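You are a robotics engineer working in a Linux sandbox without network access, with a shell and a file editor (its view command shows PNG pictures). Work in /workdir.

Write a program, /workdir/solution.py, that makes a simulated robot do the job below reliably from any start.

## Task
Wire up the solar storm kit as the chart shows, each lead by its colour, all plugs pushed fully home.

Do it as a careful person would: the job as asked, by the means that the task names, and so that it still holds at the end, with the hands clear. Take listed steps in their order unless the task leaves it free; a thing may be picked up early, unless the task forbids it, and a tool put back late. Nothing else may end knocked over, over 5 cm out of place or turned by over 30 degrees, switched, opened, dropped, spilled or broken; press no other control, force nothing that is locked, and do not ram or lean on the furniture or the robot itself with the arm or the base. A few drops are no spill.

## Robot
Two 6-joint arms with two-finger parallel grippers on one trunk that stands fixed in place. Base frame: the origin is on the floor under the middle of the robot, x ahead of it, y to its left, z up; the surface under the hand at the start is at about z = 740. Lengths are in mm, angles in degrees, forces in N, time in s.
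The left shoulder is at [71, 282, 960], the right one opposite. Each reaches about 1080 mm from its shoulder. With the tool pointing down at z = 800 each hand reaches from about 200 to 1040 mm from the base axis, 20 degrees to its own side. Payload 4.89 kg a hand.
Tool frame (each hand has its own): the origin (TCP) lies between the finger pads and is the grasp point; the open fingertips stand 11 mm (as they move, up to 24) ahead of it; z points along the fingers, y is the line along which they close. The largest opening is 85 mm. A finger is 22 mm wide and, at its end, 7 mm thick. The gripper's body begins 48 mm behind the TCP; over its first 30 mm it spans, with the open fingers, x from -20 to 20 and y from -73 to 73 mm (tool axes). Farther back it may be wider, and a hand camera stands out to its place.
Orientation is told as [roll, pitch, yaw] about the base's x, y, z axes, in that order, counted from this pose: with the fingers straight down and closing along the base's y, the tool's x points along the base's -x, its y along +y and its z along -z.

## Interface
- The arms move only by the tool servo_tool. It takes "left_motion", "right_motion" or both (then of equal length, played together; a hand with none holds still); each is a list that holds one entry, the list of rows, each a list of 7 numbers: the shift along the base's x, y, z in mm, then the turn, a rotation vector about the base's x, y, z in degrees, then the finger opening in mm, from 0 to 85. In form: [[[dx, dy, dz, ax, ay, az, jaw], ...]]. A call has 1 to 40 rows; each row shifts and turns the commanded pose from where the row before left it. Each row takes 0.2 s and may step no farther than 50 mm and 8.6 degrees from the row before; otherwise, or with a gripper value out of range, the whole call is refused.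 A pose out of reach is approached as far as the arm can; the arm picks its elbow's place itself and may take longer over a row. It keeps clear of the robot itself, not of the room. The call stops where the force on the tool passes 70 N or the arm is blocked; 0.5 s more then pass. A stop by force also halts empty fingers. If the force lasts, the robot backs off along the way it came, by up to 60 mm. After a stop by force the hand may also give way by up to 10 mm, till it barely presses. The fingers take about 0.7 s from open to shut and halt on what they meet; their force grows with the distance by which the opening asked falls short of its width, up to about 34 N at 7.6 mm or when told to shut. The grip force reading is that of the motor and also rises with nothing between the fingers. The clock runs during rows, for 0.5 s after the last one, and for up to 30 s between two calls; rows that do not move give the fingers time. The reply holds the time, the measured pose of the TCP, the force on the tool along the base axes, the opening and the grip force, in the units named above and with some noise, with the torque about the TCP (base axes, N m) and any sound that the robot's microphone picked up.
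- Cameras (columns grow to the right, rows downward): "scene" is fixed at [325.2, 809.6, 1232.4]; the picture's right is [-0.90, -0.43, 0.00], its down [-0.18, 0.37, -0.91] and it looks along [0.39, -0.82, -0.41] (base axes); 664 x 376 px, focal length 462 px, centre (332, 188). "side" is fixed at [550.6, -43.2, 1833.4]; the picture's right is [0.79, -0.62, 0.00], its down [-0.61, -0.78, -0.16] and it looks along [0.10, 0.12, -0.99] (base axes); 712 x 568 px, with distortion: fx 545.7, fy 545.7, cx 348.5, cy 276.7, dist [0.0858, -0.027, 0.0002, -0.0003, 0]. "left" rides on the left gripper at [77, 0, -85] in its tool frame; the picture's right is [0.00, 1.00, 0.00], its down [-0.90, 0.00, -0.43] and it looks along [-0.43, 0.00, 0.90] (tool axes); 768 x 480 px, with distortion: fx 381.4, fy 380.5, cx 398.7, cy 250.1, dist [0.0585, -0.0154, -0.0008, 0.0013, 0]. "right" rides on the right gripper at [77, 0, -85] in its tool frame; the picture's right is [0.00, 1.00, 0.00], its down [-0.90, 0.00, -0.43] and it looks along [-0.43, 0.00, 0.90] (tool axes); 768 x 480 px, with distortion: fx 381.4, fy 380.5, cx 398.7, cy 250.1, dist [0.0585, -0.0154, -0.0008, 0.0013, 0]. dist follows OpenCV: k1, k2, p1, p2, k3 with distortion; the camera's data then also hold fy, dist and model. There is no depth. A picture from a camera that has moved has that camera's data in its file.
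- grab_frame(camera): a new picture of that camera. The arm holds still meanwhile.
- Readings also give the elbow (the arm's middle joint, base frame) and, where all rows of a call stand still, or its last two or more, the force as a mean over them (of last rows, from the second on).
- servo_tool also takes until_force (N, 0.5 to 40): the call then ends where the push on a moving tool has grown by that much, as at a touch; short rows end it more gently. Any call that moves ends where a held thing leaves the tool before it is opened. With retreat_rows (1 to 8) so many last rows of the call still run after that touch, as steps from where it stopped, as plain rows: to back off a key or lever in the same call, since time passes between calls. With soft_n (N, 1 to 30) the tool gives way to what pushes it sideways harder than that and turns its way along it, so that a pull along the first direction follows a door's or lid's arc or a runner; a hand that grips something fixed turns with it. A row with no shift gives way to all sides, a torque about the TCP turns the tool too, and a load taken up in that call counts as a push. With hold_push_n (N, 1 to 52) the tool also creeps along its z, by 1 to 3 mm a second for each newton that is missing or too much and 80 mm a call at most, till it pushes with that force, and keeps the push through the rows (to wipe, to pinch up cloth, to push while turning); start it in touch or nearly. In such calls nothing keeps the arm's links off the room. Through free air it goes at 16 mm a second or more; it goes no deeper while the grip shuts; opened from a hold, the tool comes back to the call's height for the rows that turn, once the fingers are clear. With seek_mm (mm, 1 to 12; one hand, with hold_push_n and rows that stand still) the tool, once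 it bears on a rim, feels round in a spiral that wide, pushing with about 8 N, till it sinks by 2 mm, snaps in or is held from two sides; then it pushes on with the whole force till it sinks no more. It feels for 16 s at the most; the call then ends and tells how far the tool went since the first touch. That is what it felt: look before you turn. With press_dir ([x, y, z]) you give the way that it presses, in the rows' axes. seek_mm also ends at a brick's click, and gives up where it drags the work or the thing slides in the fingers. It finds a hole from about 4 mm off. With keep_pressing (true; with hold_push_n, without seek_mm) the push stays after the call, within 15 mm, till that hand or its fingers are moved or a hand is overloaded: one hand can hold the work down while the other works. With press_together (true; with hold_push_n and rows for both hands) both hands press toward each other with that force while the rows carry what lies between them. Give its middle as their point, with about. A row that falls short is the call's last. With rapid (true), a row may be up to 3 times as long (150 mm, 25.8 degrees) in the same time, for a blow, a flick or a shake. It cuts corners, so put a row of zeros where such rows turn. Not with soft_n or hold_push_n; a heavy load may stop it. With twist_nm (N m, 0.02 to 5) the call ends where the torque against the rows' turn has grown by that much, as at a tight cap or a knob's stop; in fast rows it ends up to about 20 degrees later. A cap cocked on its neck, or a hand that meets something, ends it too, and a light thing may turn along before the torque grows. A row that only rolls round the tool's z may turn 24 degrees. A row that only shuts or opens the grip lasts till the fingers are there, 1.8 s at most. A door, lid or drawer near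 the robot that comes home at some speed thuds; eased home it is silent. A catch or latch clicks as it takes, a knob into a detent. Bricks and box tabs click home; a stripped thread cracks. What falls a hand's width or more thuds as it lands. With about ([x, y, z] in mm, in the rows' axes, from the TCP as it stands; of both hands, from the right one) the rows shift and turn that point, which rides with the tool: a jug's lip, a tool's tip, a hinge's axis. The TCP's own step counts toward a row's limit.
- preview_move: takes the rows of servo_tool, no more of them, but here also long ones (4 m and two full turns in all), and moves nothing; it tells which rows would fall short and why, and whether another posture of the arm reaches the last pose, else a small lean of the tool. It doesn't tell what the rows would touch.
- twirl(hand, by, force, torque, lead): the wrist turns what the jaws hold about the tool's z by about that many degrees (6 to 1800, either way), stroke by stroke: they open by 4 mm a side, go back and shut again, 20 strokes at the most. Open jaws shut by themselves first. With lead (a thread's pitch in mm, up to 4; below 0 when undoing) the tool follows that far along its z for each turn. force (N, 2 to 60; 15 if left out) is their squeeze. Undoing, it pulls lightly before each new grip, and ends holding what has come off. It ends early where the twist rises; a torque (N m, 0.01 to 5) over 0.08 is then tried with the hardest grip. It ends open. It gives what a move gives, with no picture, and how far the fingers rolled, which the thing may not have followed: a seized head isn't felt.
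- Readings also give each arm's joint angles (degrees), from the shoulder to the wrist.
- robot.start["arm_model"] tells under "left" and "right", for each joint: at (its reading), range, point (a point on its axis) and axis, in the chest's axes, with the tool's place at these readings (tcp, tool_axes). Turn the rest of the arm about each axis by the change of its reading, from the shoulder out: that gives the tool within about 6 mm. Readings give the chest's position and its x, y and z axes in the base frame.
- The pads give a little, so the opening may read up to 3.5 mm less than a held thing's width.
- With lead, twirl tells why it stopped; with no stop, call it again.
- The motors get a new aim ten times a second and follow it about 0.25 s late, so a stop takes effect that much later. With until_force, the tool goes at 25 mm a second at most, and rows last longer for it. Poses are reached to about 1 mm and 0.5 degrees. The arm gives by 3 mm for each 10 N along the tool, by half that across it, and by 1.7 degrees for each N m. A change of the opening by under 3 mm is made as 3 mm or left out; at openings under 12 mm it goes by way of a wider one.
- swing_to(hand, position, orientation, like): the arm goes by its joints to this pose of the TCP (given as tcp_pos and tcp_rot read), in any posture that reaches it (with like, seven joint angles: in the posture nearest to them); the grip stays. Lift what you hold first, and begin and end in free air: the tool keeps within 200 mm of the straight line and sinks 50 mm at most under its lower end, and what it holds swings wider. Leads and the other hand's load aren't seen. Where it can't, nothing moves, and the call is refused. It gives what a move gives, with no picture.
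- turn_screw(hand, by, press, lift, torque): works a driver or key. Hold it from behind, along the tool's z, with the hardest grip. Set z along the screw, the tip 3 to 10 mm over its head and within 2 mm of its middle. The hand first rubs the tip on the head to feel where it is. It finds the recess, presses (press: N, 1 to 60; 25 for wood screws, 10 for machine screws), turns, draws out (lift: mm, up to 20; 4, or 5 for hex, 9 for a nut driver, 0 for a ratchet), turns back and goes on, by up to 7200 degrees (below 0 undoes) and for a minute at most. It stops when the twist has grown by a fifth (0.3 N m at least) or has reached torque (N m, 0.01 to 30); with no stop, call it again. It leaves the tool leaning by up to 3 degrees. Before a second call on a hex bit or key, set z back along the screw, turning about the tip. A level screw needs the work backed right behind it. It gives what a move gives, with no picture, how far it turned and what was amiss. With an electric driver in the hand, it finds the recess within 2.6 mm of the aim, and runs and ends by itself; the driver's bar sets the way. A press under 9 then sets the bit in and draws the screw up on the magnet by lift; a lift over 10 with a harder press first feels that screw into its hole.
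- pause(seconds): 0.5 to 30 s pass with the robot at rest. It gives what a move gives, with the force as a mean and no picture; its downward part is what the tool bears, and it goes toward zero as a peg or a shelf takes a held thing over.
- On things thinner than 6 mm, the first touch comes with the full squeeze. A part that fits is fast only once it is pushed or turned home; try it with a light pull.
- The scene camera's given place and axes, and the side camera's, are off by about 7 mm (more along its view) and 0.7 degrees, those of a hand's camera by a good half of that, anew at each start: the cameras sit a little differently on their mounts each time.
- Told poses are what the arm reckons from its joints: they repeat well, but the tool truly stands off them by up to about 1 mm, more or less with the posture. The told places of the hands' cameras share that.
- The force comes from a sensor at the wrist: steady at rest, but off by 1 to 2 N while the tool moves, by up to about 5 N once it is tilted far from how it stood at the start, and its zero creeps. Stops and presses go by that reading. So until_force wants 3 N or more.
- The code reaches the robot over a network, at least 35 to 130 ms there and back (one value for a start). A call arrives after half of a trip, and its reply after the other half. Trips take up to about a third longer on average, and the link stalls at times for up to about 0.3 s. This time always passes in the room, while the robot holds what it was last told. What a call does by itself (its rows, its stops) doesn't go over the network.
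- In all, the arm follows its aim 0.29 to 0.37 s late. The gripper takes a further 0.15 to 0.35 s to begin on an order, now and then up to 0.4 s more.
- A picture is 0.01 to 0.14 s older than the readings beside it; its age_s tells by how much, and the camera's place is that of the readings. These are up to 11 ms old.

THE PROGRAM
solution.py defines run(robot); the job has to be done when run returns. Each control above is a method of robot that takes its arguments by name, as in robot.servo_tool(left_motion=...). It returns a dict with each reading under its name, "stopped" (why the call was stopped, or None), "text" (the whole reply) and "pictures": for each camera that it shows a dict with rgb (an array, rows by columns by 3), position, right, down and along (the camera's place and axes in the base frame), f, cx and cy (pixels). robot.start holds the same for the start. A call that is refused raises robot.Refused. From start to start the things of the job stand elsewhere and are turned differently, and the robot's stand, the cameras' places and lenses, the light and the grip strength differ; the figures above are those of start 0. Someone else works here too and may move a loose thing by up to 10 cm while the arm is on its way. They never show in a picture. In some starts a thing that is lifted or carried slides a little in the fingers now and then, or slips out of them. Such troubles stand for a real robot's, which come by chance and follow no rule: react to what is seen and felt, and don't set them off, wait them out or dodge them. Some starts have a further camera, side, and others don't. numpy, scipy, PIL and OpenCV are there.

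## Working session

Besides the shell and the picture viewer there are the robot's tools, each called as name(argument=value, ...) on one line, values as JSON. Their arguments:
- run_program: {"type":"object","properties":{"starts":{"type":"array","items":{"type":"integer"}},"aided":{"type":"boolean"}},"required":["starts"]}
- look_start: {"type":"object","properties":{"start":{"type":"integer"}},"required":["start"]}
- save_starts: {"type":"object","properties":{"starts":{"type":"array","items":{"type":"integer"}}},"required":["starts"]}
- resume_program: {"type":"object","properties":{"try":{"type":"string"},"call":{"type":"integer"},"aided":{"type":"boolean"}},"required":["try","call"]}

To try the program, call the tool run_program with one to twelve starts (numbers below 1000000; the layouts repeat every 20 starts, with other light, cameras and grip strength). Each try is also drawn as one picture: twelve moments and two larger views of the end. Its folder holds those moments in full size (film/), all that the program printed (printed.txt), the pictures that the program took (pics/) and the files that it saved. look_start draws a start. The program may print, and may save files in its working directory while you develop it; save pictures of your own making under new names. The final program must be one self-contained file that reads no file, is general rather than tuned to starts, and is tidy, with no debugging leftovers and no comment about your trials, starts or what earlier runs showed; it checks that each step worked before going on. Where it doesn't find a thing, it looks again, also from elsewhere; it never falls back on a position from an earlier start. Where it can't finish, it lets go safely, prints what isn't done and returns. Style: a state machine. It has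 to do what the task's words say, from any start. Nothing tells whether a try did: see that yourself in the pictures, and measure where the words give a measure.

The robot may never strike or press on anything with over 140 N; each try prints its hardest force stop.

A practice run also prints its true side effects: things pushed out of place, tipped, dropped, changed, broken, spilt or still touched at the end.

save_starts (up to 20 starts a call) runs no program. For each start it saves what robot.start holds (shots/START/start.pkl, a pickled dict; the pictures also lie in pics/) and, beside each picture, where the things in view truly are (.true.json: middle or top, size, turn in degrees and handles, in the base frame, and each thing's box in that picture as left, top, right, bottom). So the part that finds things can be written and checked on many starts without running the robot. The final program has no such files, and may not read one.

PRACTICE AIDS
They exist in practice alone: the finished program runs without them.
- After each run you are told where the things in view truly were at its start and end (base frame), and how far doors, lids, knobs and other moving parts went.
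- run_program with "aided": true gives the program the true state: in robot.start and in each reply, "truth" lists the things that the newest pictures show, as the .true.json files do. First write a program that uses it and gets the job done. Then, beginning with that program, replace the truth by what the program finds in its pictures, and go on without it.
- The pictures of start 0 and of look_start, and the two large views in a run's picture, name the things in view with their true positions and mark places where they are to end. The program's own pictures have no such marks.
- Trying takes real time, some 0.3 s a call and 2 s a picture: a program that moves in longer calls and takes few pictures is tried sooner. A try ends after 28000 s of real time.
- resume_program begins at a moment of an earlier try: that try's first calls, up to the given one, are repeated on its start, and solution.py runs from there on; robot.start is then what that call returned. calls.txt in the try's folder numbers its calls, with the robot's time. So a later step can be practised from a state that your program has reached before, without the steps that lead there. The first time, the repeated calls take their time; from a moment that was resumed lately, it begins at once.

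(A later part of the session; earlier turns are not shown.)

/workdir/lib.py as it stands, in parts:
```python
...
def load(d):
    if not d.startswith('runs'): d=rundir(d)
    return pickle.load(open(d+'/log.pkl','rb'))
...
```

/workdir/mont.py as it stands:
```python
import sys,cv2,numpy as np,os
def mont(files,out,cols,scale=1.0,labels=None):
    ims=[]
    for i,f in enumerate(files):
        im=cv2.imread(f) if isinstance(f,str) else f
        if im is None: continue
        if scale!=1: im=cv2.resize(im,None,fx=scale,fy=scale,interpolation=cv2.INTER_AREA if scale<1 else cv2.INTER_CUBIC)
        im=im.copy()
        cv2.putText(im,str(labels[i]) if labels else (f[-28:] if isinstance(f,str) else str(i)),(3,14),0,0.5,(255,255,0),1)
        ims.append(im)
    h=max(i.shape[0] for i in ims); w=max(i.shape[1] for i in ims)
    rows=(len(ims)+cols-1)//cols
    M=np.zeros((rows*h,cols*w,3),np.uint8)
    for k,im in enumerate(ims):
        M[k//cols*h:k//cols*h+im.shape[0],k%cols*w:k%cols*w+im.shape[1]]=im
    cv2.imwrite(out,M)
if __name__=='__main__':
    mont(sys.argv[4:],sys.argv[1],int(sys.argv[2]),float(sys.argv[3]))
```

run_program(starts=[360,361,350,351,352,353,354,357,358,359,375,395], aided=false)

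```text
start 360: the program ran to its end; ended at 514 s after 290 calls; force stops 0; side effects: none; picture: runs/024_start360/film.png
truly, at the start (base frame, mm): red lead middle [515.0, 213.0, 741.0]; red plug middle [581.0, 324.0, 747.0], turned -53.0 degrees; red plug middle [635.0, 231.0, 747.0], turned -55.0 degrees; yellow lead middle [585.0, 140.0, 744.0]; yellow plug middle [709.0, 163.0, 746.0], turned -105.0 degrees; yellow plug middle [682.0, 62.0, 746.0], turned -105.0 degrees; white lead middle [593.0, 80.0, 744.0]; white plug middle [715.0, 102.0, 746.0], turned -104.0 degrees; white plug middle [690.0, 1.0, 746.0], turned -104.0 degrees; green lead middle [588.0, -117.0, 743.0]; green plug middle [708.0, -84.0, 746.0], turned -99.0 degrees; green plug middle [692.0, -186.0, 746.0], turned -99.0 degrees; blue lead middle [638.0, -275.0, 743.0]; blue plug middle [761.0, -260.0, 746.0], turned -107.0 degrees; blue plug middle [730.0, -359.0, 746.0], turned -107.0 degrees
truly, at the end (base frame, mm): red lead middle [690.0, 198.0, 763.0]; red plug middle [796.0, 285.0, 785.0], turned -90.0 degrees; red plug middle [796.0, 110.0, 785.0], turned -90.0 degrees; yellow lead middle [704.0, 289.0, 761.0]; yellow plug middle [796.0, 420.0, 785.0], turned -90.0 degrees; yellow plug middle [796.0, 158.0, 785.0], turned -90.0 degrees; white lead middle [721.0, -187.0, 774.0]; white plug middle [796.0, -240.0, 785.0], turned -51.0 degrees; white plug middle [795.0, -85.0, 785.0], turned -91.0 degrees; green lead middle [685.0, 12.0, 763.0]; green plug middle [796.0, 62.0, 785.0], turned -90.0 degrees; green plug middle [796.0, -39.0, 785.0], turned -90.0 degrees; blue lead middle [698.0, -248.0, 762.0]; blue plug middle [796.0, -131.0, 786.0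], turned -90.0 degrees; blue plug middle [796.0, -365.0, 785.0], turned -90.0 degrees

start 361: the program ran to its end; ended at 418 s after 244 calls; force stops 0; side effects: none; picture: runs/024_start361/film.png
truly, at the start (base frame, mm): red lead middle [638.0, 278.0, 744.0]; red plug middle [736.0, 355.0, 746.0], turned -78.0 degrees; red plug middle [761.0, 253.0, 746.0], turned -78.0 degrees; yellow lead middle [615.0, 263.0, 743.0]; yellow plug middle [737.0, 285.0, 746.0], turned -100.0 degrees; yellow plug middle [715.0, 190.0, 746.0], turned -103.0 degrees; white lead middle [673.0, 114.0, 743.0]; white plug middle [791.0, 154.0, 746.0], turned -96.0 degrees; white plug middle [780.0, 51.0, 746.0], turned -96.0 degrees; green lead middle [660.0, -71.0, 744.0]; green plug middle [757.0, 9.0, 746.0], turned -76.0 degrees; green plug middle [782.0, -92.0, 746.0], turned -75.0 degrees; blue lead middle [574.0, -164.0, 742.0]; blue plug middle [698.0, -149.0, 747.0], turned -111.0 degrees; blue plug middle [668.0, -246.0, 746.0], turned -108.0 degrees
truly, at the end (base frame, mm): red lead middle [740.0, 248.0, 763.0]; red plug middle [846.0, 335.0, 785.0], turned -90.0 degrees; red plug middle [846.0, 160.0, 786.0], turned -90.0 degrees; yellow lead middle [752.0, 339.0, 769.0]; yellow plug middle [846.0, 470.0, 786.0], turned -90.0 degrees; yellow plug middle [846.0, 208.0, 786.0], turned -90.0 degrees; white lead middle [752.0, -120.0, 775.0]; white plug middle [846.0, -190.0, 786.0], turned -89.0 degrees; white plug middle [846.0, -35.0, 786.0], turned -89.0 degrees; green lead middle [735.0, 61.0, 764.0]; green plug middle [846.0, 112.0, 785.0], turned -90.0 degrees; green plug middle [846.0, 11.0, 786.0], turned -90.0 degrees;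 blue lead middle [748.0, -198.0, 762.0]; blue plug middle [846.0, -81.0, 785.0], turned -89.0 degrees; blue plug middle [846.0, -315.0, 785.0], turned -90.0 degrees

start 350: the program ran to its end; ended at 381 s after 215 calls; force stops 0; side effects: none; picture: runs/024_start350/film.png
truly, at the start (base frame, mm): red lead middle [463.0, 321.0, 743.0]; red plug middle [557.0, 403.0, 746.0], turned -74.0 degrees; red plug middle [587.0, 303.0, 746.0], turned -74.0 degrees; yellow lead middle [525.0, 101.0, 743.0]; yellow plug middle [649.0, 111.0, 746.0], turned -110.0 degrees; yellow plug middle [613.0, 13.0, 746.0], turned -110.0 degrees; white lead middle [465.0, 37.0, 744.0]; white plug middle [584.0, 78.0, 746.0], turned -96.0 degrees; white plug middle [573.0, -26.0, 746.0], turned -96.0 degrees; green lead middle [518.0, -143.0, 743.0]; green plug middle [642.0, -127.0, 746.0], turned -107.0 degrees; green plug middle [611.0, -226.0, 746.0], turned -107.0 degrees; blue lead middle [422.0, -251.0, 741.0]; blue plug middle [524.0, -178.0, 747.0], turned -78.0 degrees; blue plug middle [544.0, -280.0, 746.0], turned -80.0 degrees
truly, at the end (base frame, mm): red lead middle [590.0, 148.0, 762.0]; red plug middle [696.0, 235.0, 785.0], turned -90.0 degrees; red plug middle [696.0, 60.0, 785.0], turned -90.0 degrees; yellow lead middle [602.0, 239.0, 767.0]; yellow plug middle [696.0, 370.0, 785.0], turned -90.0 degrees; yellow plug middle [696.0, 108.0, 785.0], turned -91.0 degrees; white lead middle [600.0, -208.0, 777.0]; white plug middle [696.0, -290.0, 786.0], turned -90.0 degrees; white plug middle [696.0, -135.0, 785.0], turned -90.0 degrees; green lead middle [585.0, -37.0, 762.0]; green plug middle [696.0, 12.0, 785.0], turned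 -90.0 degrees; green plug middle [696.0, -89.0, 785.0], turned -90.0 degrees; blue lead middle [598.0, -297.0, 761.0]; blue plug middle [696.0, -181.0, 785.0], turned -90.0 degrees; blue plug middle [696.0, -415.0, 785.0], turned -90.0 degrees

start 351: the program ran to its end; ended at 375 s after 225 calls; force stops 0; side effects: none; picture: runs/024_start351/film.png
truly, at the start (base frame, mm): red lead middle [617.0, 402.0, 743.0]; red plug middle [737.0, 435.0, 746.0], turned -99.0 degrees; red plug middle [721.0, 333.0, 746.0], turned -99.0 degrees; yellow lead middle [551.0, 201.0, 743.0]; yellow plug middle [670.0, 240.0, 746.0], turned -96.0 degrees; yellow plug middle [657.0, 137.0, 747.0], turned -97.0 degrees; white lead middle [642.0, 102.0, 743.0]; white plug middle [729.0, 191.0, 746.0], turned -69.0 degrees; white plug middle [766.0, 94.0, 746.0], turned -69.0 degrees; green lead middle [614.0, -20.0, 743.0]; green plug middle [734.0, 15.0, 746.0], turned -98.0 degrees; green plug middle [720.0, -88.0, 746.0], turned -98.0 degrees; blue lead middle [548.0, -312.0, 742.0]; blue plug middle [625.0, -214.0, 746.0], turned -63.0 degrees; blue plug middle [673.0, -306.0, 746.0], turned -63.0 degrees
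truly, at the end (base frame, mm): red lead middle [719.0, 210.0, 765.0]; red plug middle [796.0, 110.0, 785.0], turned -90.0 degrees; red plug middle [796.0, 285.0, 785.0], turned -89.0 degrees; yellow lead middle [705.0, 287.0, 764.0]; yellow plug middle [796.0, 420.0, 785.0], turned -90.0 degrees; yellow plug middle [796.0, 158.0, 784.0], turned -90.0 degrees; white lead middle [702.0, -165.0, 773.0]; white plug middle [796.0, -240.0, 785.0], turned -90.0 degrees; white plug middle [796.0, -85.0, 784.0], turned -90.0 degrees; green lead middle [685.0, 14.0, 762.0]; green plug middle [796.0, 62.0, 785.0], turned -90.0 degrees; green plug middle [796.0, -39.0, 785.0], turned -90.0 degrees; blue lead middle [698.0, -248.0, 761.0]; blue plug middle [796.0, -131.0, 785.0], turned -90.0 degrees; blue plug middle [796.0, -365.0, 785.0], turned -90.0 degrees

start 352: the program ran to its end; ended at 377 s after 217 calls; force stops 0; side effects: none; picture: runs/024_start352/film.png
truly, at the start (base frame, mm): red lead middle [601.0, 374.0, 743.0]; red plug middle [685.0, 467.0, 746.0], turned -67.0 degrees; red plug middle [726.0, 371.0, 746.0], turned -67.0 degrees; yellow lead middle [520.0, 88.0, 744.0]; yellow plug middle [635.0, 141.0, 746.0], turned -88.0 degrees; yellow plug middle [632.0, 37.0, 746.0], turned -90.0 degrees; white lead middle [531.0, 125.0, 743.0]; white plug middle [635.0, 193.0, 746.0], turned -81.0 degrees; white plug middle [651.0, 90.0, 746.0], turned -82.0 degrees; green lead middle [485.0, -79.0, 742.0]; green plug middle [607.0, -53.0, 746.0], turned -103.0 degrees; green plug middle [585.0, -154.0, 746.0], turned -103.0 degrees; blue lead middle [545.0, -265.0, 743.0]; blue plug middle [661.0, -219.0, 746.0], turned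 -93.0 degrees; blue plug middle [656.0, -323.0, 746.0], turned -93.0 degrees
truly, at the end (base frame, mm): red lead middle [651.0, 193.0, 779.0]; red plug middle [746.0, 110.0, 786.0], turned -90.0 degrees; red plug middle [746.0, 285.0, 786.0], turned -89.0 degrees; yellow lead middle [654.0, 288.0, 761.0]; yellow plug middle [746.0, 420.0, 785.0], turned -89.0 degrees; yellow plug middle [746.0, 158.0, 785.0], turned -90.0 degrees; white lead middle [651.0, -171.0, 774.0]; white plug middle [746.0, -240.0, 786.0], turned -90.0 degrees; white plug middle [746.0, -85.0, 785.0], turned -89.0 degrees; green lead middle [635.0, 12.0, 763.0]; green plug middle [746.0, 62.0, 785.0], turned -89.0 degrees; green plug middle [746.0, -39.0, 785.0], turned -90.0 degrees; blue lead middle [648.0, -248.0, 763.0]; blue plug middle [746.0, -131.0, 785.0], turned -89.0 degrees; blue plug middle [746.0, -365.0, 785.0], turned -90.0 degrees

start 353: the program ran to its end; ended at 371 s after 214 calls; force stops 0; side effects: none; picture: runs/024_start353/film.png
truly, at the start (base frame, mm): red lead middle [559.0, 190.0, 743.0]; red plug middle [683.0, 176.0, 746.0], turned -121.0 degrees; red plug middle [629.0, 87.0, 746.0], turned -121.0 degrees; yellow lead middle [613.0, 4.0, 744.0]; yellow plug middle [739.0, 3.0, 746.0], turned -114.0 degrees; yellow plug middle [693.0, -93.0, 746.0], turned -116.0 degrees; white lead middle [611.0, -86.0, 743.0]; white plug middle [732.0, -43.0, 746.0], turned -95.0 degrees; white plug middle [717.0, -146.0, 746.0], turned -95.0 degrees; green lead middle [515.0, -267.0, 741.0]; green plug middle [613.0, -191.0, 746.0], turned -77.0 degrees; green plug middle [637.0, -292.0, 746.0], turned -77.0 degrees; blue lead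 middle [558.0, -496.0, 743.0]; blue plug middle [626.0, -391.0, 746.0], turned -58.0 degrees; blue plug middle [682.0, -479.0, 746.0], turned -58.0 degrees
truly, at the end (base frame, mm): red lead middle [700.0, 45.0, 778.0]; red plug middle [796.0, -40.0, 785.0], turned -90.0 degrees; red plug middle [796.0, 135.0, 786.0], turned -90.0 degrees; yellow lead middle [704.0, 139.0, 761.0]; yellow plug middle [796.0, 270.0, 785.0], turned -89.0 degrees; yellow plug middle [796.0, 8.0, 785.0], turned -90.0 degrees; white lead middle [709.0, -310.0, 765.0]; white plug middle [796.0, -390.0, 785.0], turned -91.0 degrees; white plug middle [796.0, -235.0, 785.0], turned -89.0 degrees; green lead middle [685.0, -137.0, 764.0]; green plug middle [796.0, -88.0, 786.0], turned -90.0 degrees; green plug middle [796.0, -189.0, 786.0], turned -90.0 degrees; blue lead middle [698.0, -398.0, 763.0]; blue plug middle [796.0, -281.0, 785.0], turned -90.0 degrees; blue plug middle [796.0, -515.0, 785.0], turned -90.0 degrees

start 354: the program ran to its end; ended at 374 s after 216 calls; force stops 0; side effects: none; picture: runs/024_start354/film.png
truly, at the start (base frame, mm): red lead middle [618.0, 381.0, 743.0]; red plug middle [736.0, 423.0, 746.0], turned -95.0 degrees; red plug middle [727.0, 319.0, 746.0], turned -95.0 degrees; yellow lead middle [545.0, 156.0, 742.0]; yellow plug middle [670.0, 159.0, 746.0], turned -113.0 degrees; yellow plug middle [629.0, 63.0, 746.0], turned -113.0 degrees; white lead middle [577.0, 55.0, 744.0]; white plug middle [695.0, 96.0, 746.0], turned -95.0 degrees; white plug middle [685.0, -8.0, 746.0], turned -95.0 degrees; green lead middle [578.0, -121.0, 743.0]; green plug middle [700.0, -92.0, 746.0], turned -102.0 degrees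; green plug middle [679.0, -194.0, 746.0], turned -102.0 degrees; blue lead middle [632.0, -274.0, 743.0]; blue plug middle [753.0, -242.0, 746.0], turned -100.0 degrees; blue plug middle [735.0, -345.0, 746.0], turned -100.0 degrees
truly, at the end (base frame, mm): red lead middle [707.0, 199.0, 768.0]; red plug middle [796.0, 110.0, 785.0], turned -91.0 degrees; red plug middle [796.0, 285.0, 785.0], turned -90.0 degrees; yellow lead middle [704.0, 289.0, 761.0]; yellow plug middle [796.0, 420.0, 785.0], turned -90.0 degrees; yellow plug middle [796.0, 158.0, 785.0], turned -90.0 degrees; white lead middle [688.0, -163.0, 763.0]; white plug middle [796.0, -85.0, 786.0], turned -90.0 degrees; white plug middle [796.0, -240.0, 785.0], turned -90.0 degrees; green lead middle [685.0, 18.0, 763.0]; green plug middle [796.0, 62.0, 785.0], turned -90.0 degrees; green plug middle [796.0, -39.0, 785.0], turned -90.0 degrees; blue lead middle [698.0, -246.0, 762.0]; blue plug middle [796.0, -131.0, 785.0], turned -90.0 degrees; blue plug middle [796.0, -365.0, 785.0], turned -91.0 degrees

start 357: the program ran to its end; ended at 355 s after 197 calls; force stops 0; side effects: none; picture: runs/024_start357/film.png
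truly, at the start (base frame, mm): red lead middle [546.0, 247.0, 742.0]; red plug middle [651.0, 315.0, 746.0], turned -82.0 degrees; red plug middle [666.0, 212.0, 746.0], turned -82.0 degrees; yellow lead middle [580.0, 78.0, 744.0]; yellow plug middle [679.0, 153.0, 747.0], turned -79.0 degrees; yellow plug middle [702.0, 51.0, 746.0], turned -78.0 degrees; white lead middle [586.0, 81.0, 744.0]; white plug middle [708.0, 109.0, 746.0], turned -104.0 degrees; white plug middle [685.0, 6.0, 747.0], turned -101.0 degrees; green lead middle [564.0, -138.0, 743.0]; green plug middle [689.0, -131.0, 746.0], turned -112.0 degrees; green plug middle [651.0, -228.0, 746.0], turned -112.0 degrees; blue lead middle [626.0, -350.0, 743.0]; blue plug middle [749.0, -329.0, 746.0], turned -105.0 degrees; blue plug middle [722.0, -430.0, 746.0], turned -105.0 degrees
truly, at the end (base frame, mm): red lead middle [690.0, 97.0, 762.0]; red plug middle [796.0, 185.0, 785.0], turned -90.0 degrees; red plug middle [796.0, 10.0, 785.0], turned -90.0 degrees; yellow lead middle [702.0, 189.0, 767.0]; yellow plug middle [796.0, 320.0, 785.0], turned -90.0 degrees; yellow plug middle [796.0, 58.0, 785.0], turned -90.0 degrees; white lead middle [701.0, -262.0, 775.0]; white plug middle [796.0, -340.0, 785.0], turned -90.0 degrees; white plug middle [796.0, -185.0, 785.0], turned -89.0 degrees; green lead middle [685.0, -86.0, 762.0]; green plug middle [796.0, -38.0, 785.0], turned -90.0 degrees; green plug middle [796.0, -139.0, 785.0], turned -90.0 degrees; blue lead middle [698.0, -348.0, 762.0]; blue plug middle [796.0, -231.0, 785.0], turned -90.0 degrees; blue plug middle [796.0, -465.0, 785.0], turned -90.0 degrees

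start 358: the program ran to its end; ended at 369 s after 226 calls; force stops 0; side effects: none; picture: runs/024_start358/film.png
truly, at the start (base frame, mm): red lead middle [538.0, 257.0, 743.0]; red plug middle [606.0, 362.0, 746.0], turned -58.0 degrees; red plug middle [663.0, 274.0, 746.0], turned -57.0 degrees; yellow lead middle [500.0, 198.0, 744.0]; yellow plug middle [625.0, 188.0, 747.0], turned -118.0 degrees; yellow plug middle [574.0, 98.0, 746.0], turned -118.0 degrees; white lead middle [517.0, -42.0, 743.0]; white plug middle [611.0, 41.0, 746.0], turned -73.0 degrees; white plug middle [641.0, -59.0, 746.0], turned -73.0 degrees; green lead middle [498.0, -192.0, 743.0]; green plug middle [602.0, -123.0, 746.0], turned -81.0 degrees; green plug middle [618.0, -226.0, 746.0], turned -81.0 degrees; blue lead middle [484.0, -347.0, 743.0]; blue plug middle [603.0, -310.0, 746.0], turned -97.0 degrees; blue plug middle [590.0, -413.0, 746.0], turned -97.0 degrees
truly, at the end (base frame, mm): red lead middle [589.0, 149.0, 763.0]; red plug middle [696.0, 235.0, 785.0], turned -90.0 degrees; red plug middle [696.0, 60.0, 785.0], turned -91.0 degrees; yellow lead middle [603.0, 237.0, 762.0]; yellow plug middle [696.0, 370.0, 785.0], turned -88.0 degrees; yellow plug middle [696.0, 108.0, 785.0], turned -91.0 degrees; white lead middle [588.0, -212.0, 761.0]; white plug middle [696.0, -135.0, 785.0], turned -90.0 degrees; white plug middle [696.0, -290.0, 785.0], turned -91.0 degrees; green lead middle [584.0, -37.0, 763.0]; green plug middle [696.0, 12.0, 785.0], turned -90.0 degrees; green plug middle [695.0, -89.0, 785.0], turned -90.0 degrees; blue lead middle [597.0, -298.0, 765.0]; blue plug middle [696.0, -181.0, 785.0], turned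 -90.0 degrees; blue plug middle [696.0, -415.0, 785.0], turned -90.0 degrees

start 359: the program ran to its end; ended at 340 s after 201 calls; force stops 0; side effects: none; picture: runs/024_start359/film.png
truly, at the start (base frame, mm): red lead middle [500.0, 288.0, 743.0]; red plug middle [603.0, 359.0, 746.0], turned -80.0 degrees; red plug middle [621.0, 257.0, 746.0], turned -80.0 degrees; yellow lead middle [499.0, 124.0, 743.0]; yellow plug middle [603.0, 193.0, 746.0], turned -81.0 degrees; yellow plug middle [619.0, 90.0, 746.0], turned -81.0 degrees; white lead middle [556.0, -30.0, 743.0]; white plug middle [666.0, 29.0, 746.0], turned -86.0 degrees; white plug middle [673.0, -75.0, 746.0], turned -86.0 degrees; green lead middle [469.0, -161.0, 743.0]; green plug middle [594.0, -157.0, 746.0], turned -113.0 degrees; green plug middle [554.0, -253.0, 747.0], turned -113.0 degrees; blue lead middle [522.0, -285.0, 743.0]; blue plug middle [630.0, -222.0, 746.0], turned -84.0 degrees; blue plug middle [641.0, -325.0, 746.0], turned -84.0 degrees
truly, at the end (base frame, mm): red lead middle [590.0, 98.0, 762.0]; red plug middle [696.0, 185.0, 785.0], turned -90.0 degrees; red plug middle [696.0, 10.0, 785.0], turned -90.0 degrees; yellow lead middle [602.0, 189.0, 767.0]; yellow plug middle [696.0, 320.0, 785.0], turned -90.0 degrees; yellow plug middle [696.0, 58.0, 785.0], turned -90.0 degrees; white lead middle [602.0, -265.0, 774.0]; white plug middle [696.0, -340.0, 785.0], turned -90.0 degrees; white plug middle [696.0, -185.0, 785.0], turned -90.0 degrees; green lead middle [600.0, -99.0, 765.0]; green plug middle [696.0, -139.0, 785.0], turned -90.0 degrees; green plug middle [696.0, -38.0, 785.0], turned -90.0 degrees; blue lead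 middle [598.0, -347.0, 762.0]; blue plug middle [696.0, -231.0, 785.0], turned -90.0 degrees; blue plug middle [696.0, -465.0, 785.0], turned -90.0 degrees

start 375: the program ran to its end; ended at 458 s after 275 calls; force stops 0; side effects: none; picture: runs/024_start375/film.png
truly, at the start (base frame, mm): red lead middle [576.0, 240.0, 741.0]; red plug middle [685.0, 300.0, 746.0], turned -86.0 degrees; red plug middle [693.0, 197.0, 746.0], turned -86.0 degrees; yellow lead middle [598.0, 12.0, 743.0]; yellow plug middle [698.0, 87.0, 747.0], turned -77.0 degrees; yellow plug middle [721.0, -15.0, 746.0], turned -78.0 degrees; white lead middle [710.0, 124.0, 743.0]; white plug middle [828.0, 164.0, 746.0], turned -96.0 degrees; white plug middle [818.0, 60.0, 746.0], turned -96.0 degrees; green lead middle [662.0, -135.0, 744.0]; green plug middle [779.0, -95.0, 746.0], turned -91.0 degrees; green plug middle [772.0, -192.0, 746.0], turned -96.0 degrees; blue lead middle [605.0, -237.0, 743.0]; blue plug middle [725.0, -263.0, 746.0], turned -128.0 degrees; blue plug middle [667.0, -347.0, 746.0], turned -127.0 degrees
truly, at the end (base frame, mm): red lead middle [740.0, 150.0, 763.0]; red plug middle [846.0, 235.0, 785.0], turned -90.0 degrees; red plug middle [846.0, 60.0, 785.0], turned -90.0 degrees; yellow lead middle [754.0, 239.0, 761.0]; yellow plug middle [845.0, 370.0, 784.0], turned -89.0 degrees; yellow plug middle [846.0, 108.0, 785.0], turned -90.0 degrees; white lead middle [751.0, -216.0, 774.0]; white plug middle [846.0, -290.0, 785.0], turned -90.0 degrees; white plug middle [846.0, -135.0, 785.0], turned -90.0 degrees; green lead middle [735.0, -38.0, 763.0]; green plug middle [846.0, 12.0, 785.0], turned -90.0 degrees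; green plug middle [846.0, -89.0, 785.0], turned -90.0 degrees; blue lead middle [748.0, -298.0, 762.0]; blue plug middle [846.0, -181.0, 785.0], turned -90.0 degrees; blue plug middle [846.0, -415.0, 785.0], turned -90.0 degrees

start 395: the program ran to its end; ended at 397 s after 228 calls; force stops 0; side effects: none; picture: runs/024_start395/film.png
truly, at the start (base frame, mm): red lead middle [576.0, 240.0, 741.0]; red plug middle [685.0, 300.0, 746.0], turned -86.0 degrees; red plug middle [693.0, 197.0, 746.0], turned -86.0 degrees; yellow lead middle [598.0, 12.0, 743.0]; yellow plug middle [698.0, 87.0, 747.0], turned -77.0 degrees; yellow plug middle [721.0, -15.0, 746.0], turned -78.0 degrees; white lead middle [710.0, 124.0, 743.0]; white plug middle [828.0, 164.0, 746.0], turned -96.0 degrees; white plug middle [818.0, 60.0, 746.0], turned -96.0 degrees; green lead middle [662.0, -135.0, 744.0]; green plug middle [779.0, -95.0, 746.0], turned -91.0 degrees; green plug middle [772.0, -192.0, 746.0], turned -96.0 degrees; blue lead middle [605.0, -237.0, 743.0]; blue plug middle [725.0, -263.0, 746.0], turned -128.0 degrees; blue plug middle [667.0, -347.0, 746.0], turned -127.0 degrees
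truly, at the end (base frame, mm): red lead middle [740.0, 148.0, 763.0]; red plug middle [846.0, 235.0, 786.0], turned -90.0 degrees; red plug middle [846.0, 60.0, 785.0], turned -90.0 degrees; yellow lead middle [753.0, 231.0, 768.0]; yellow plug middle [846.0, 369.0, 785.0], turned -88.0 degrees; yellow plug middle [846.0, 108.0, 785.0], turned -90.0 degrees; white lead middle [750.0, -211.0, 777.0]; white plug middle [846.0, -290.0, 786.0], turned -90.0 degrees; white plug middle [846.0, -135.0, 785.0], turned -90.0 degrees; green lead middle [735.0, -38.0, 764.0]; green plug middle [846.0, 12.0, 785.0], turned -90.0 degrees; green plug middle [846.0, -89.0, 786.0], turned -90.0 degrees; blue lead middle [748.0, -298.0, 763.0]; blue plug middle [846.0, -181.0, 786.0], turned -90.0 degrees; blue plug middle [846.0, -415.0, 785.0], turned -90.0 degrees
```

```bash
cd /workdir && cat runs/024_*/printed.txt | wc -c; ls runs/024_start360/pics/*.png | xargs -n1 basename | tail -n +15 | sed 's/.png//; s/_left/L/; s/_right/R/' | tr '\n' ' '; P=runs/024_start360/pics; python mont.py v/a.png 2 0.8 $(ls $P/*.png | tail -4)
```

```text
0
029R 033L 037R 039R 052R 054R 057R 069R 072R 074R 087R 089R 092R 113R 115R 137R 139R 149R 151R 155L 157L 160R 162R 166L 169R 181L 184R 186R 197R 201L 203L 205L 216L 218L 229L 231L 233L 249L 252L 254L 264L 267L 269L 279L 283R 285R 294R 296R 307R 309R 311R 322R 324R 326R 329L 332L 
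```

View /workdir/runs/024_start360/film.png

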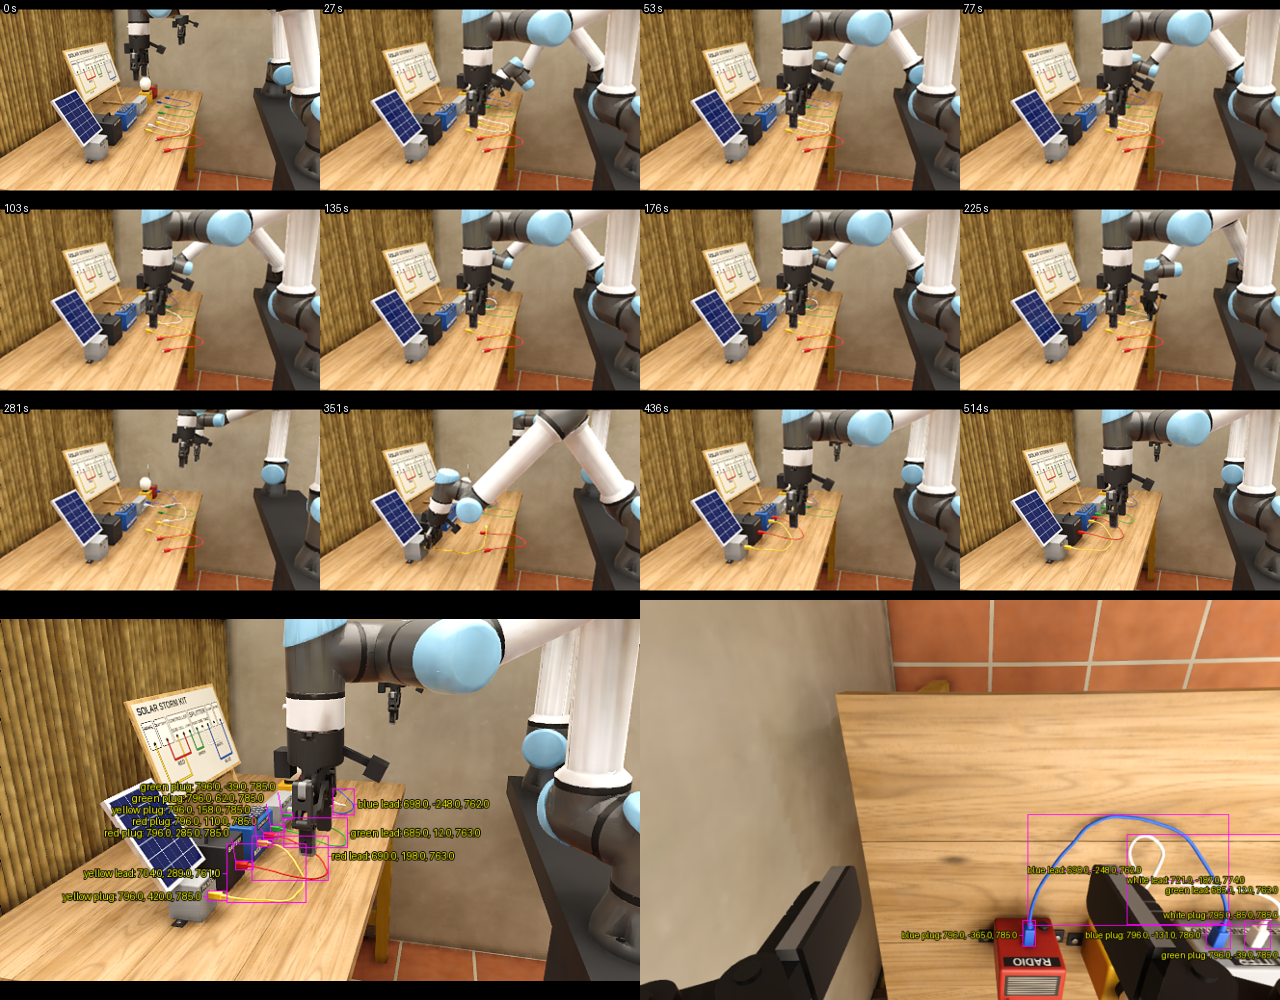

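View /workdir/v/a.png

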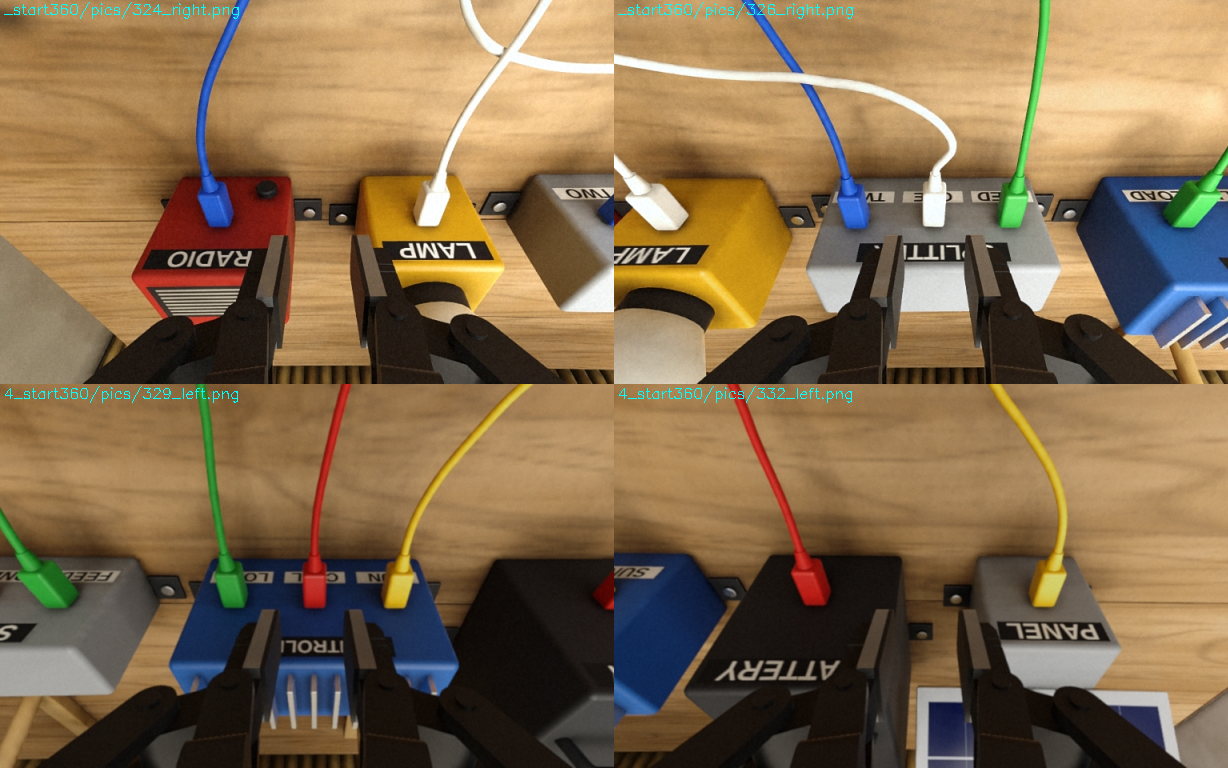

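```bash
cd /workdir && P=runs/024_start360/pics; python mont.py v/a.png 4 0.48 $P/089_right.png $P/092_right.png $P/113_right.png $P/115_right.png $P/137_right.png $P/139_right.png $P/149_right.png $P/151_right.png $P/160_right.png $P/166_left.png $P/169_right.png $P/181_left.png $P/184_right.png $P/197_right.png $P/283_right.png $P/294_right.png $P/296_right.png $P/307_right.png $P/309_right.png $P/322_right.png; awk '{printf "%s:%s%s ", $1, $2, ($4=="grab_frame"?"P":"")}' runs/024_start360/calls.txt | cut -d' ' -f72-135
```

```text
72:114.1P 73:117.5 74:117.5P 75:118.5 76:120.4 77:121.8 78:122.9 79:127.3 80:128.2 81:132.0 82:134.6 83:141.5 84:148.9 85:151.6 86:156.6 87:158.1 88:159.5 89:160.8 90:163.0 91:163.1P 92:166.4 93:166.4P 94:167.4 95:169.3 96:170.5 97:171.6 98:176.2 99:177.1 100:180.8 101:183.5 102:190.5 103:198.5 104:201.1 105:206.2 106:207.6 107:208.9 108:210.1 109:212.4 110:212.4P 111:215.5 112:215.5P 113:216.5 114:218.2 115:219.6 116:222.1 117:225.1 118:226.4 119:227.6 120:229.5 121:229.6P 122:232.2 123:232.2P 124:234.8 125:237.4 126:237.5P 127:239.5 128:239.5P 129:243.5 130:246.6 131:246.6P 132:249.2 133:249.3P 134:251.8 135:254.5
```

View /workdir/v/a.png

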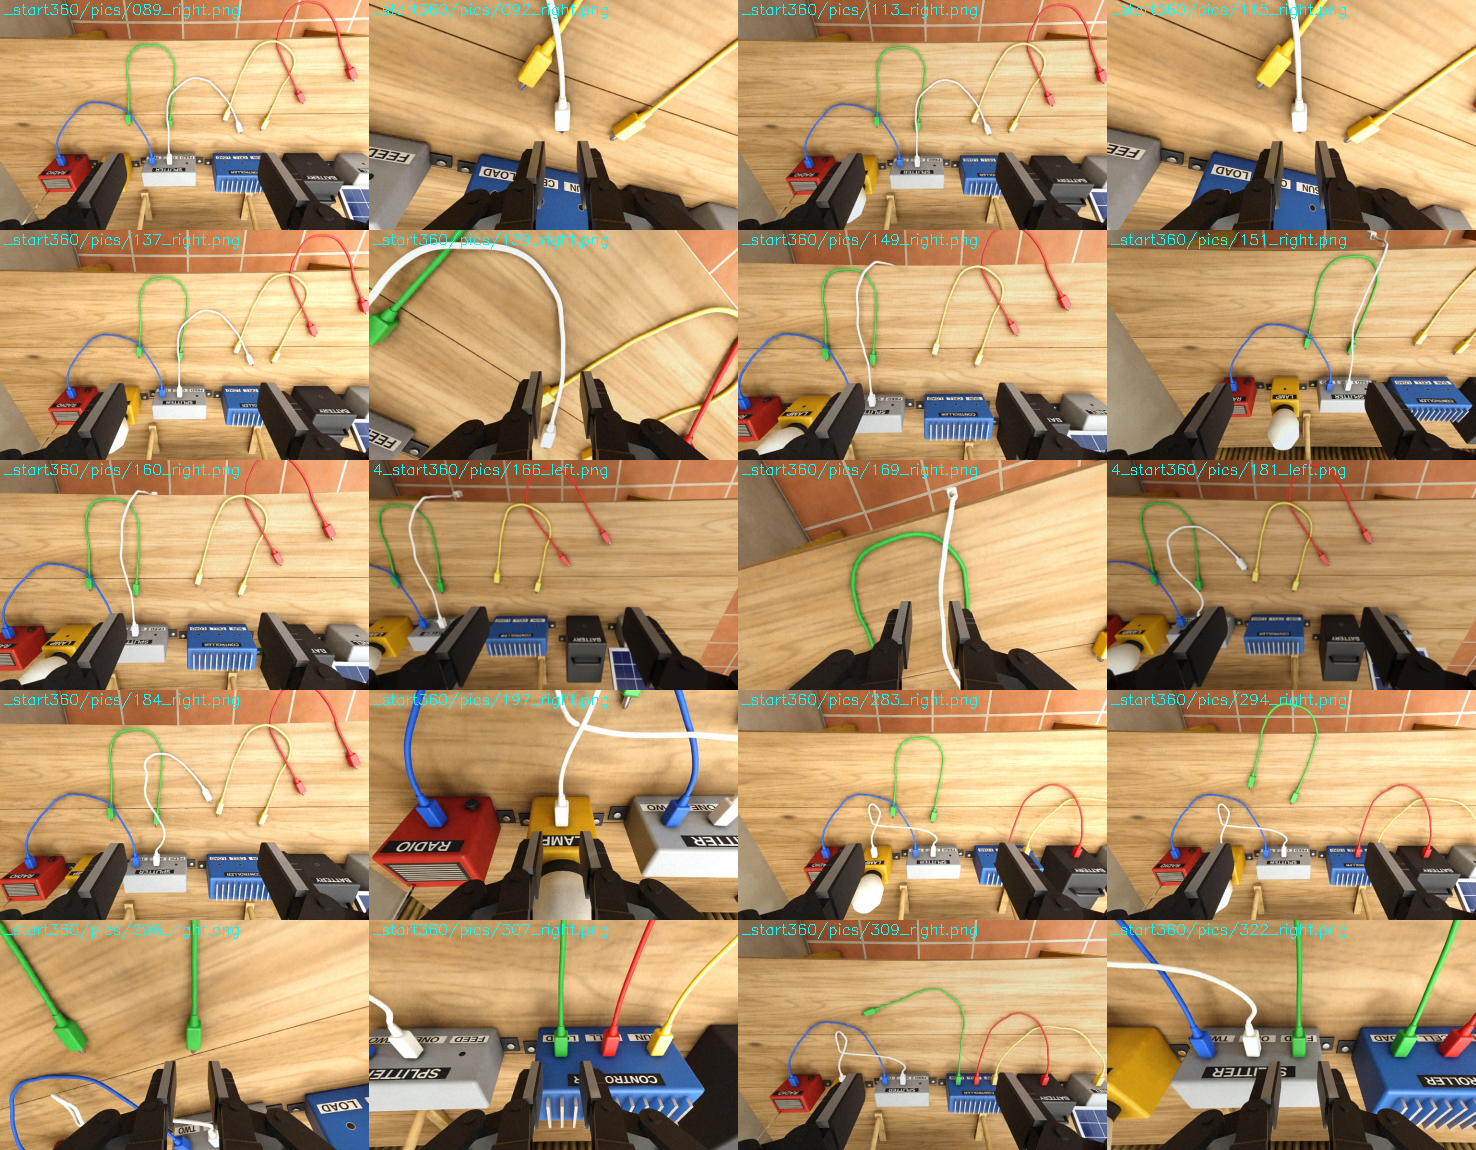

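```bash
cd /workdir && python - <<'EOF'
import glob,json,cv2
from mont import mont
ims=[];lab=[]
for s in (361,375):
    last=-9
    for f in sorted(glob.glob('runs/024_start%d/pics/*_[lr]*.json'%s)):
        n=int(f.split('/')[-1][:3]); z=json.load(open(f))['position'][2]
        if n>33 and z>1085 and n-last>7: ims.append(cv2.imread(f[:-4]+'png')[:370]); lab.append('%d:%d'%(s,n)); last=n
mont(ims,'v/a.png',6,0.33,lab); print(len(ims))
for d in sorted(glob.glob('runs/024_*')):
    T=[(float(l.split()[1]),l.split()[3]) for l in open(d+'/calls.txt')]
    print(d[-3:],'calls over 6.5 s after the survey:',[round(b[0]-a[0],1) for a,b in zip(T[28:],T[29:]) if b[0]-a[0]>6.5])
EOF
cmp solution.py final.py && cmp solution.py runs/024_start395/solution.py && echo "solution.py is the file that was tried"
```

```text
32
350 calls over 6.5 s after the survey: []
351 calls over 6.5 s after the survey: []
352 calls over 6.5 s after the survey: []
353 calls over 6.5 s after the survey: []
354 calls over 6.5 s after the survey: []
357 calls over 6.5 s after the survey: [15.4, 13.1]
358 calls over 6.5 s after the survey: []
359 calls over 6.5 s after the survey: []
360 calls over 6.5 s after the survey: [6.9, 7.4, 7.0, 8.0]
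361 calls over 6.5 s after the survey: []
375 calls over 6.5 s after the survey: []
395 calls over 6.5 s after the survey: []
solution.py is the file that was tried
```

View /workdir/v/a.png

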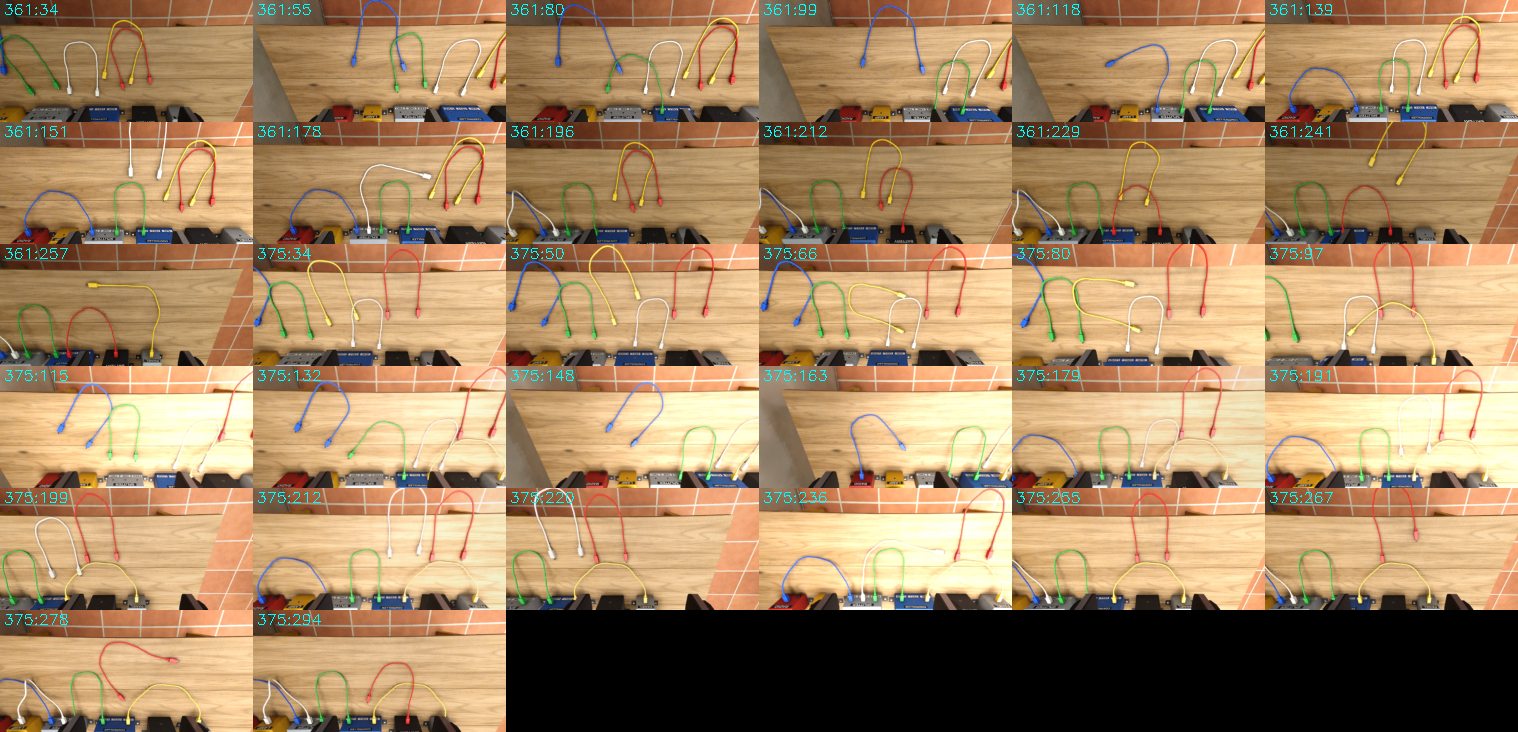

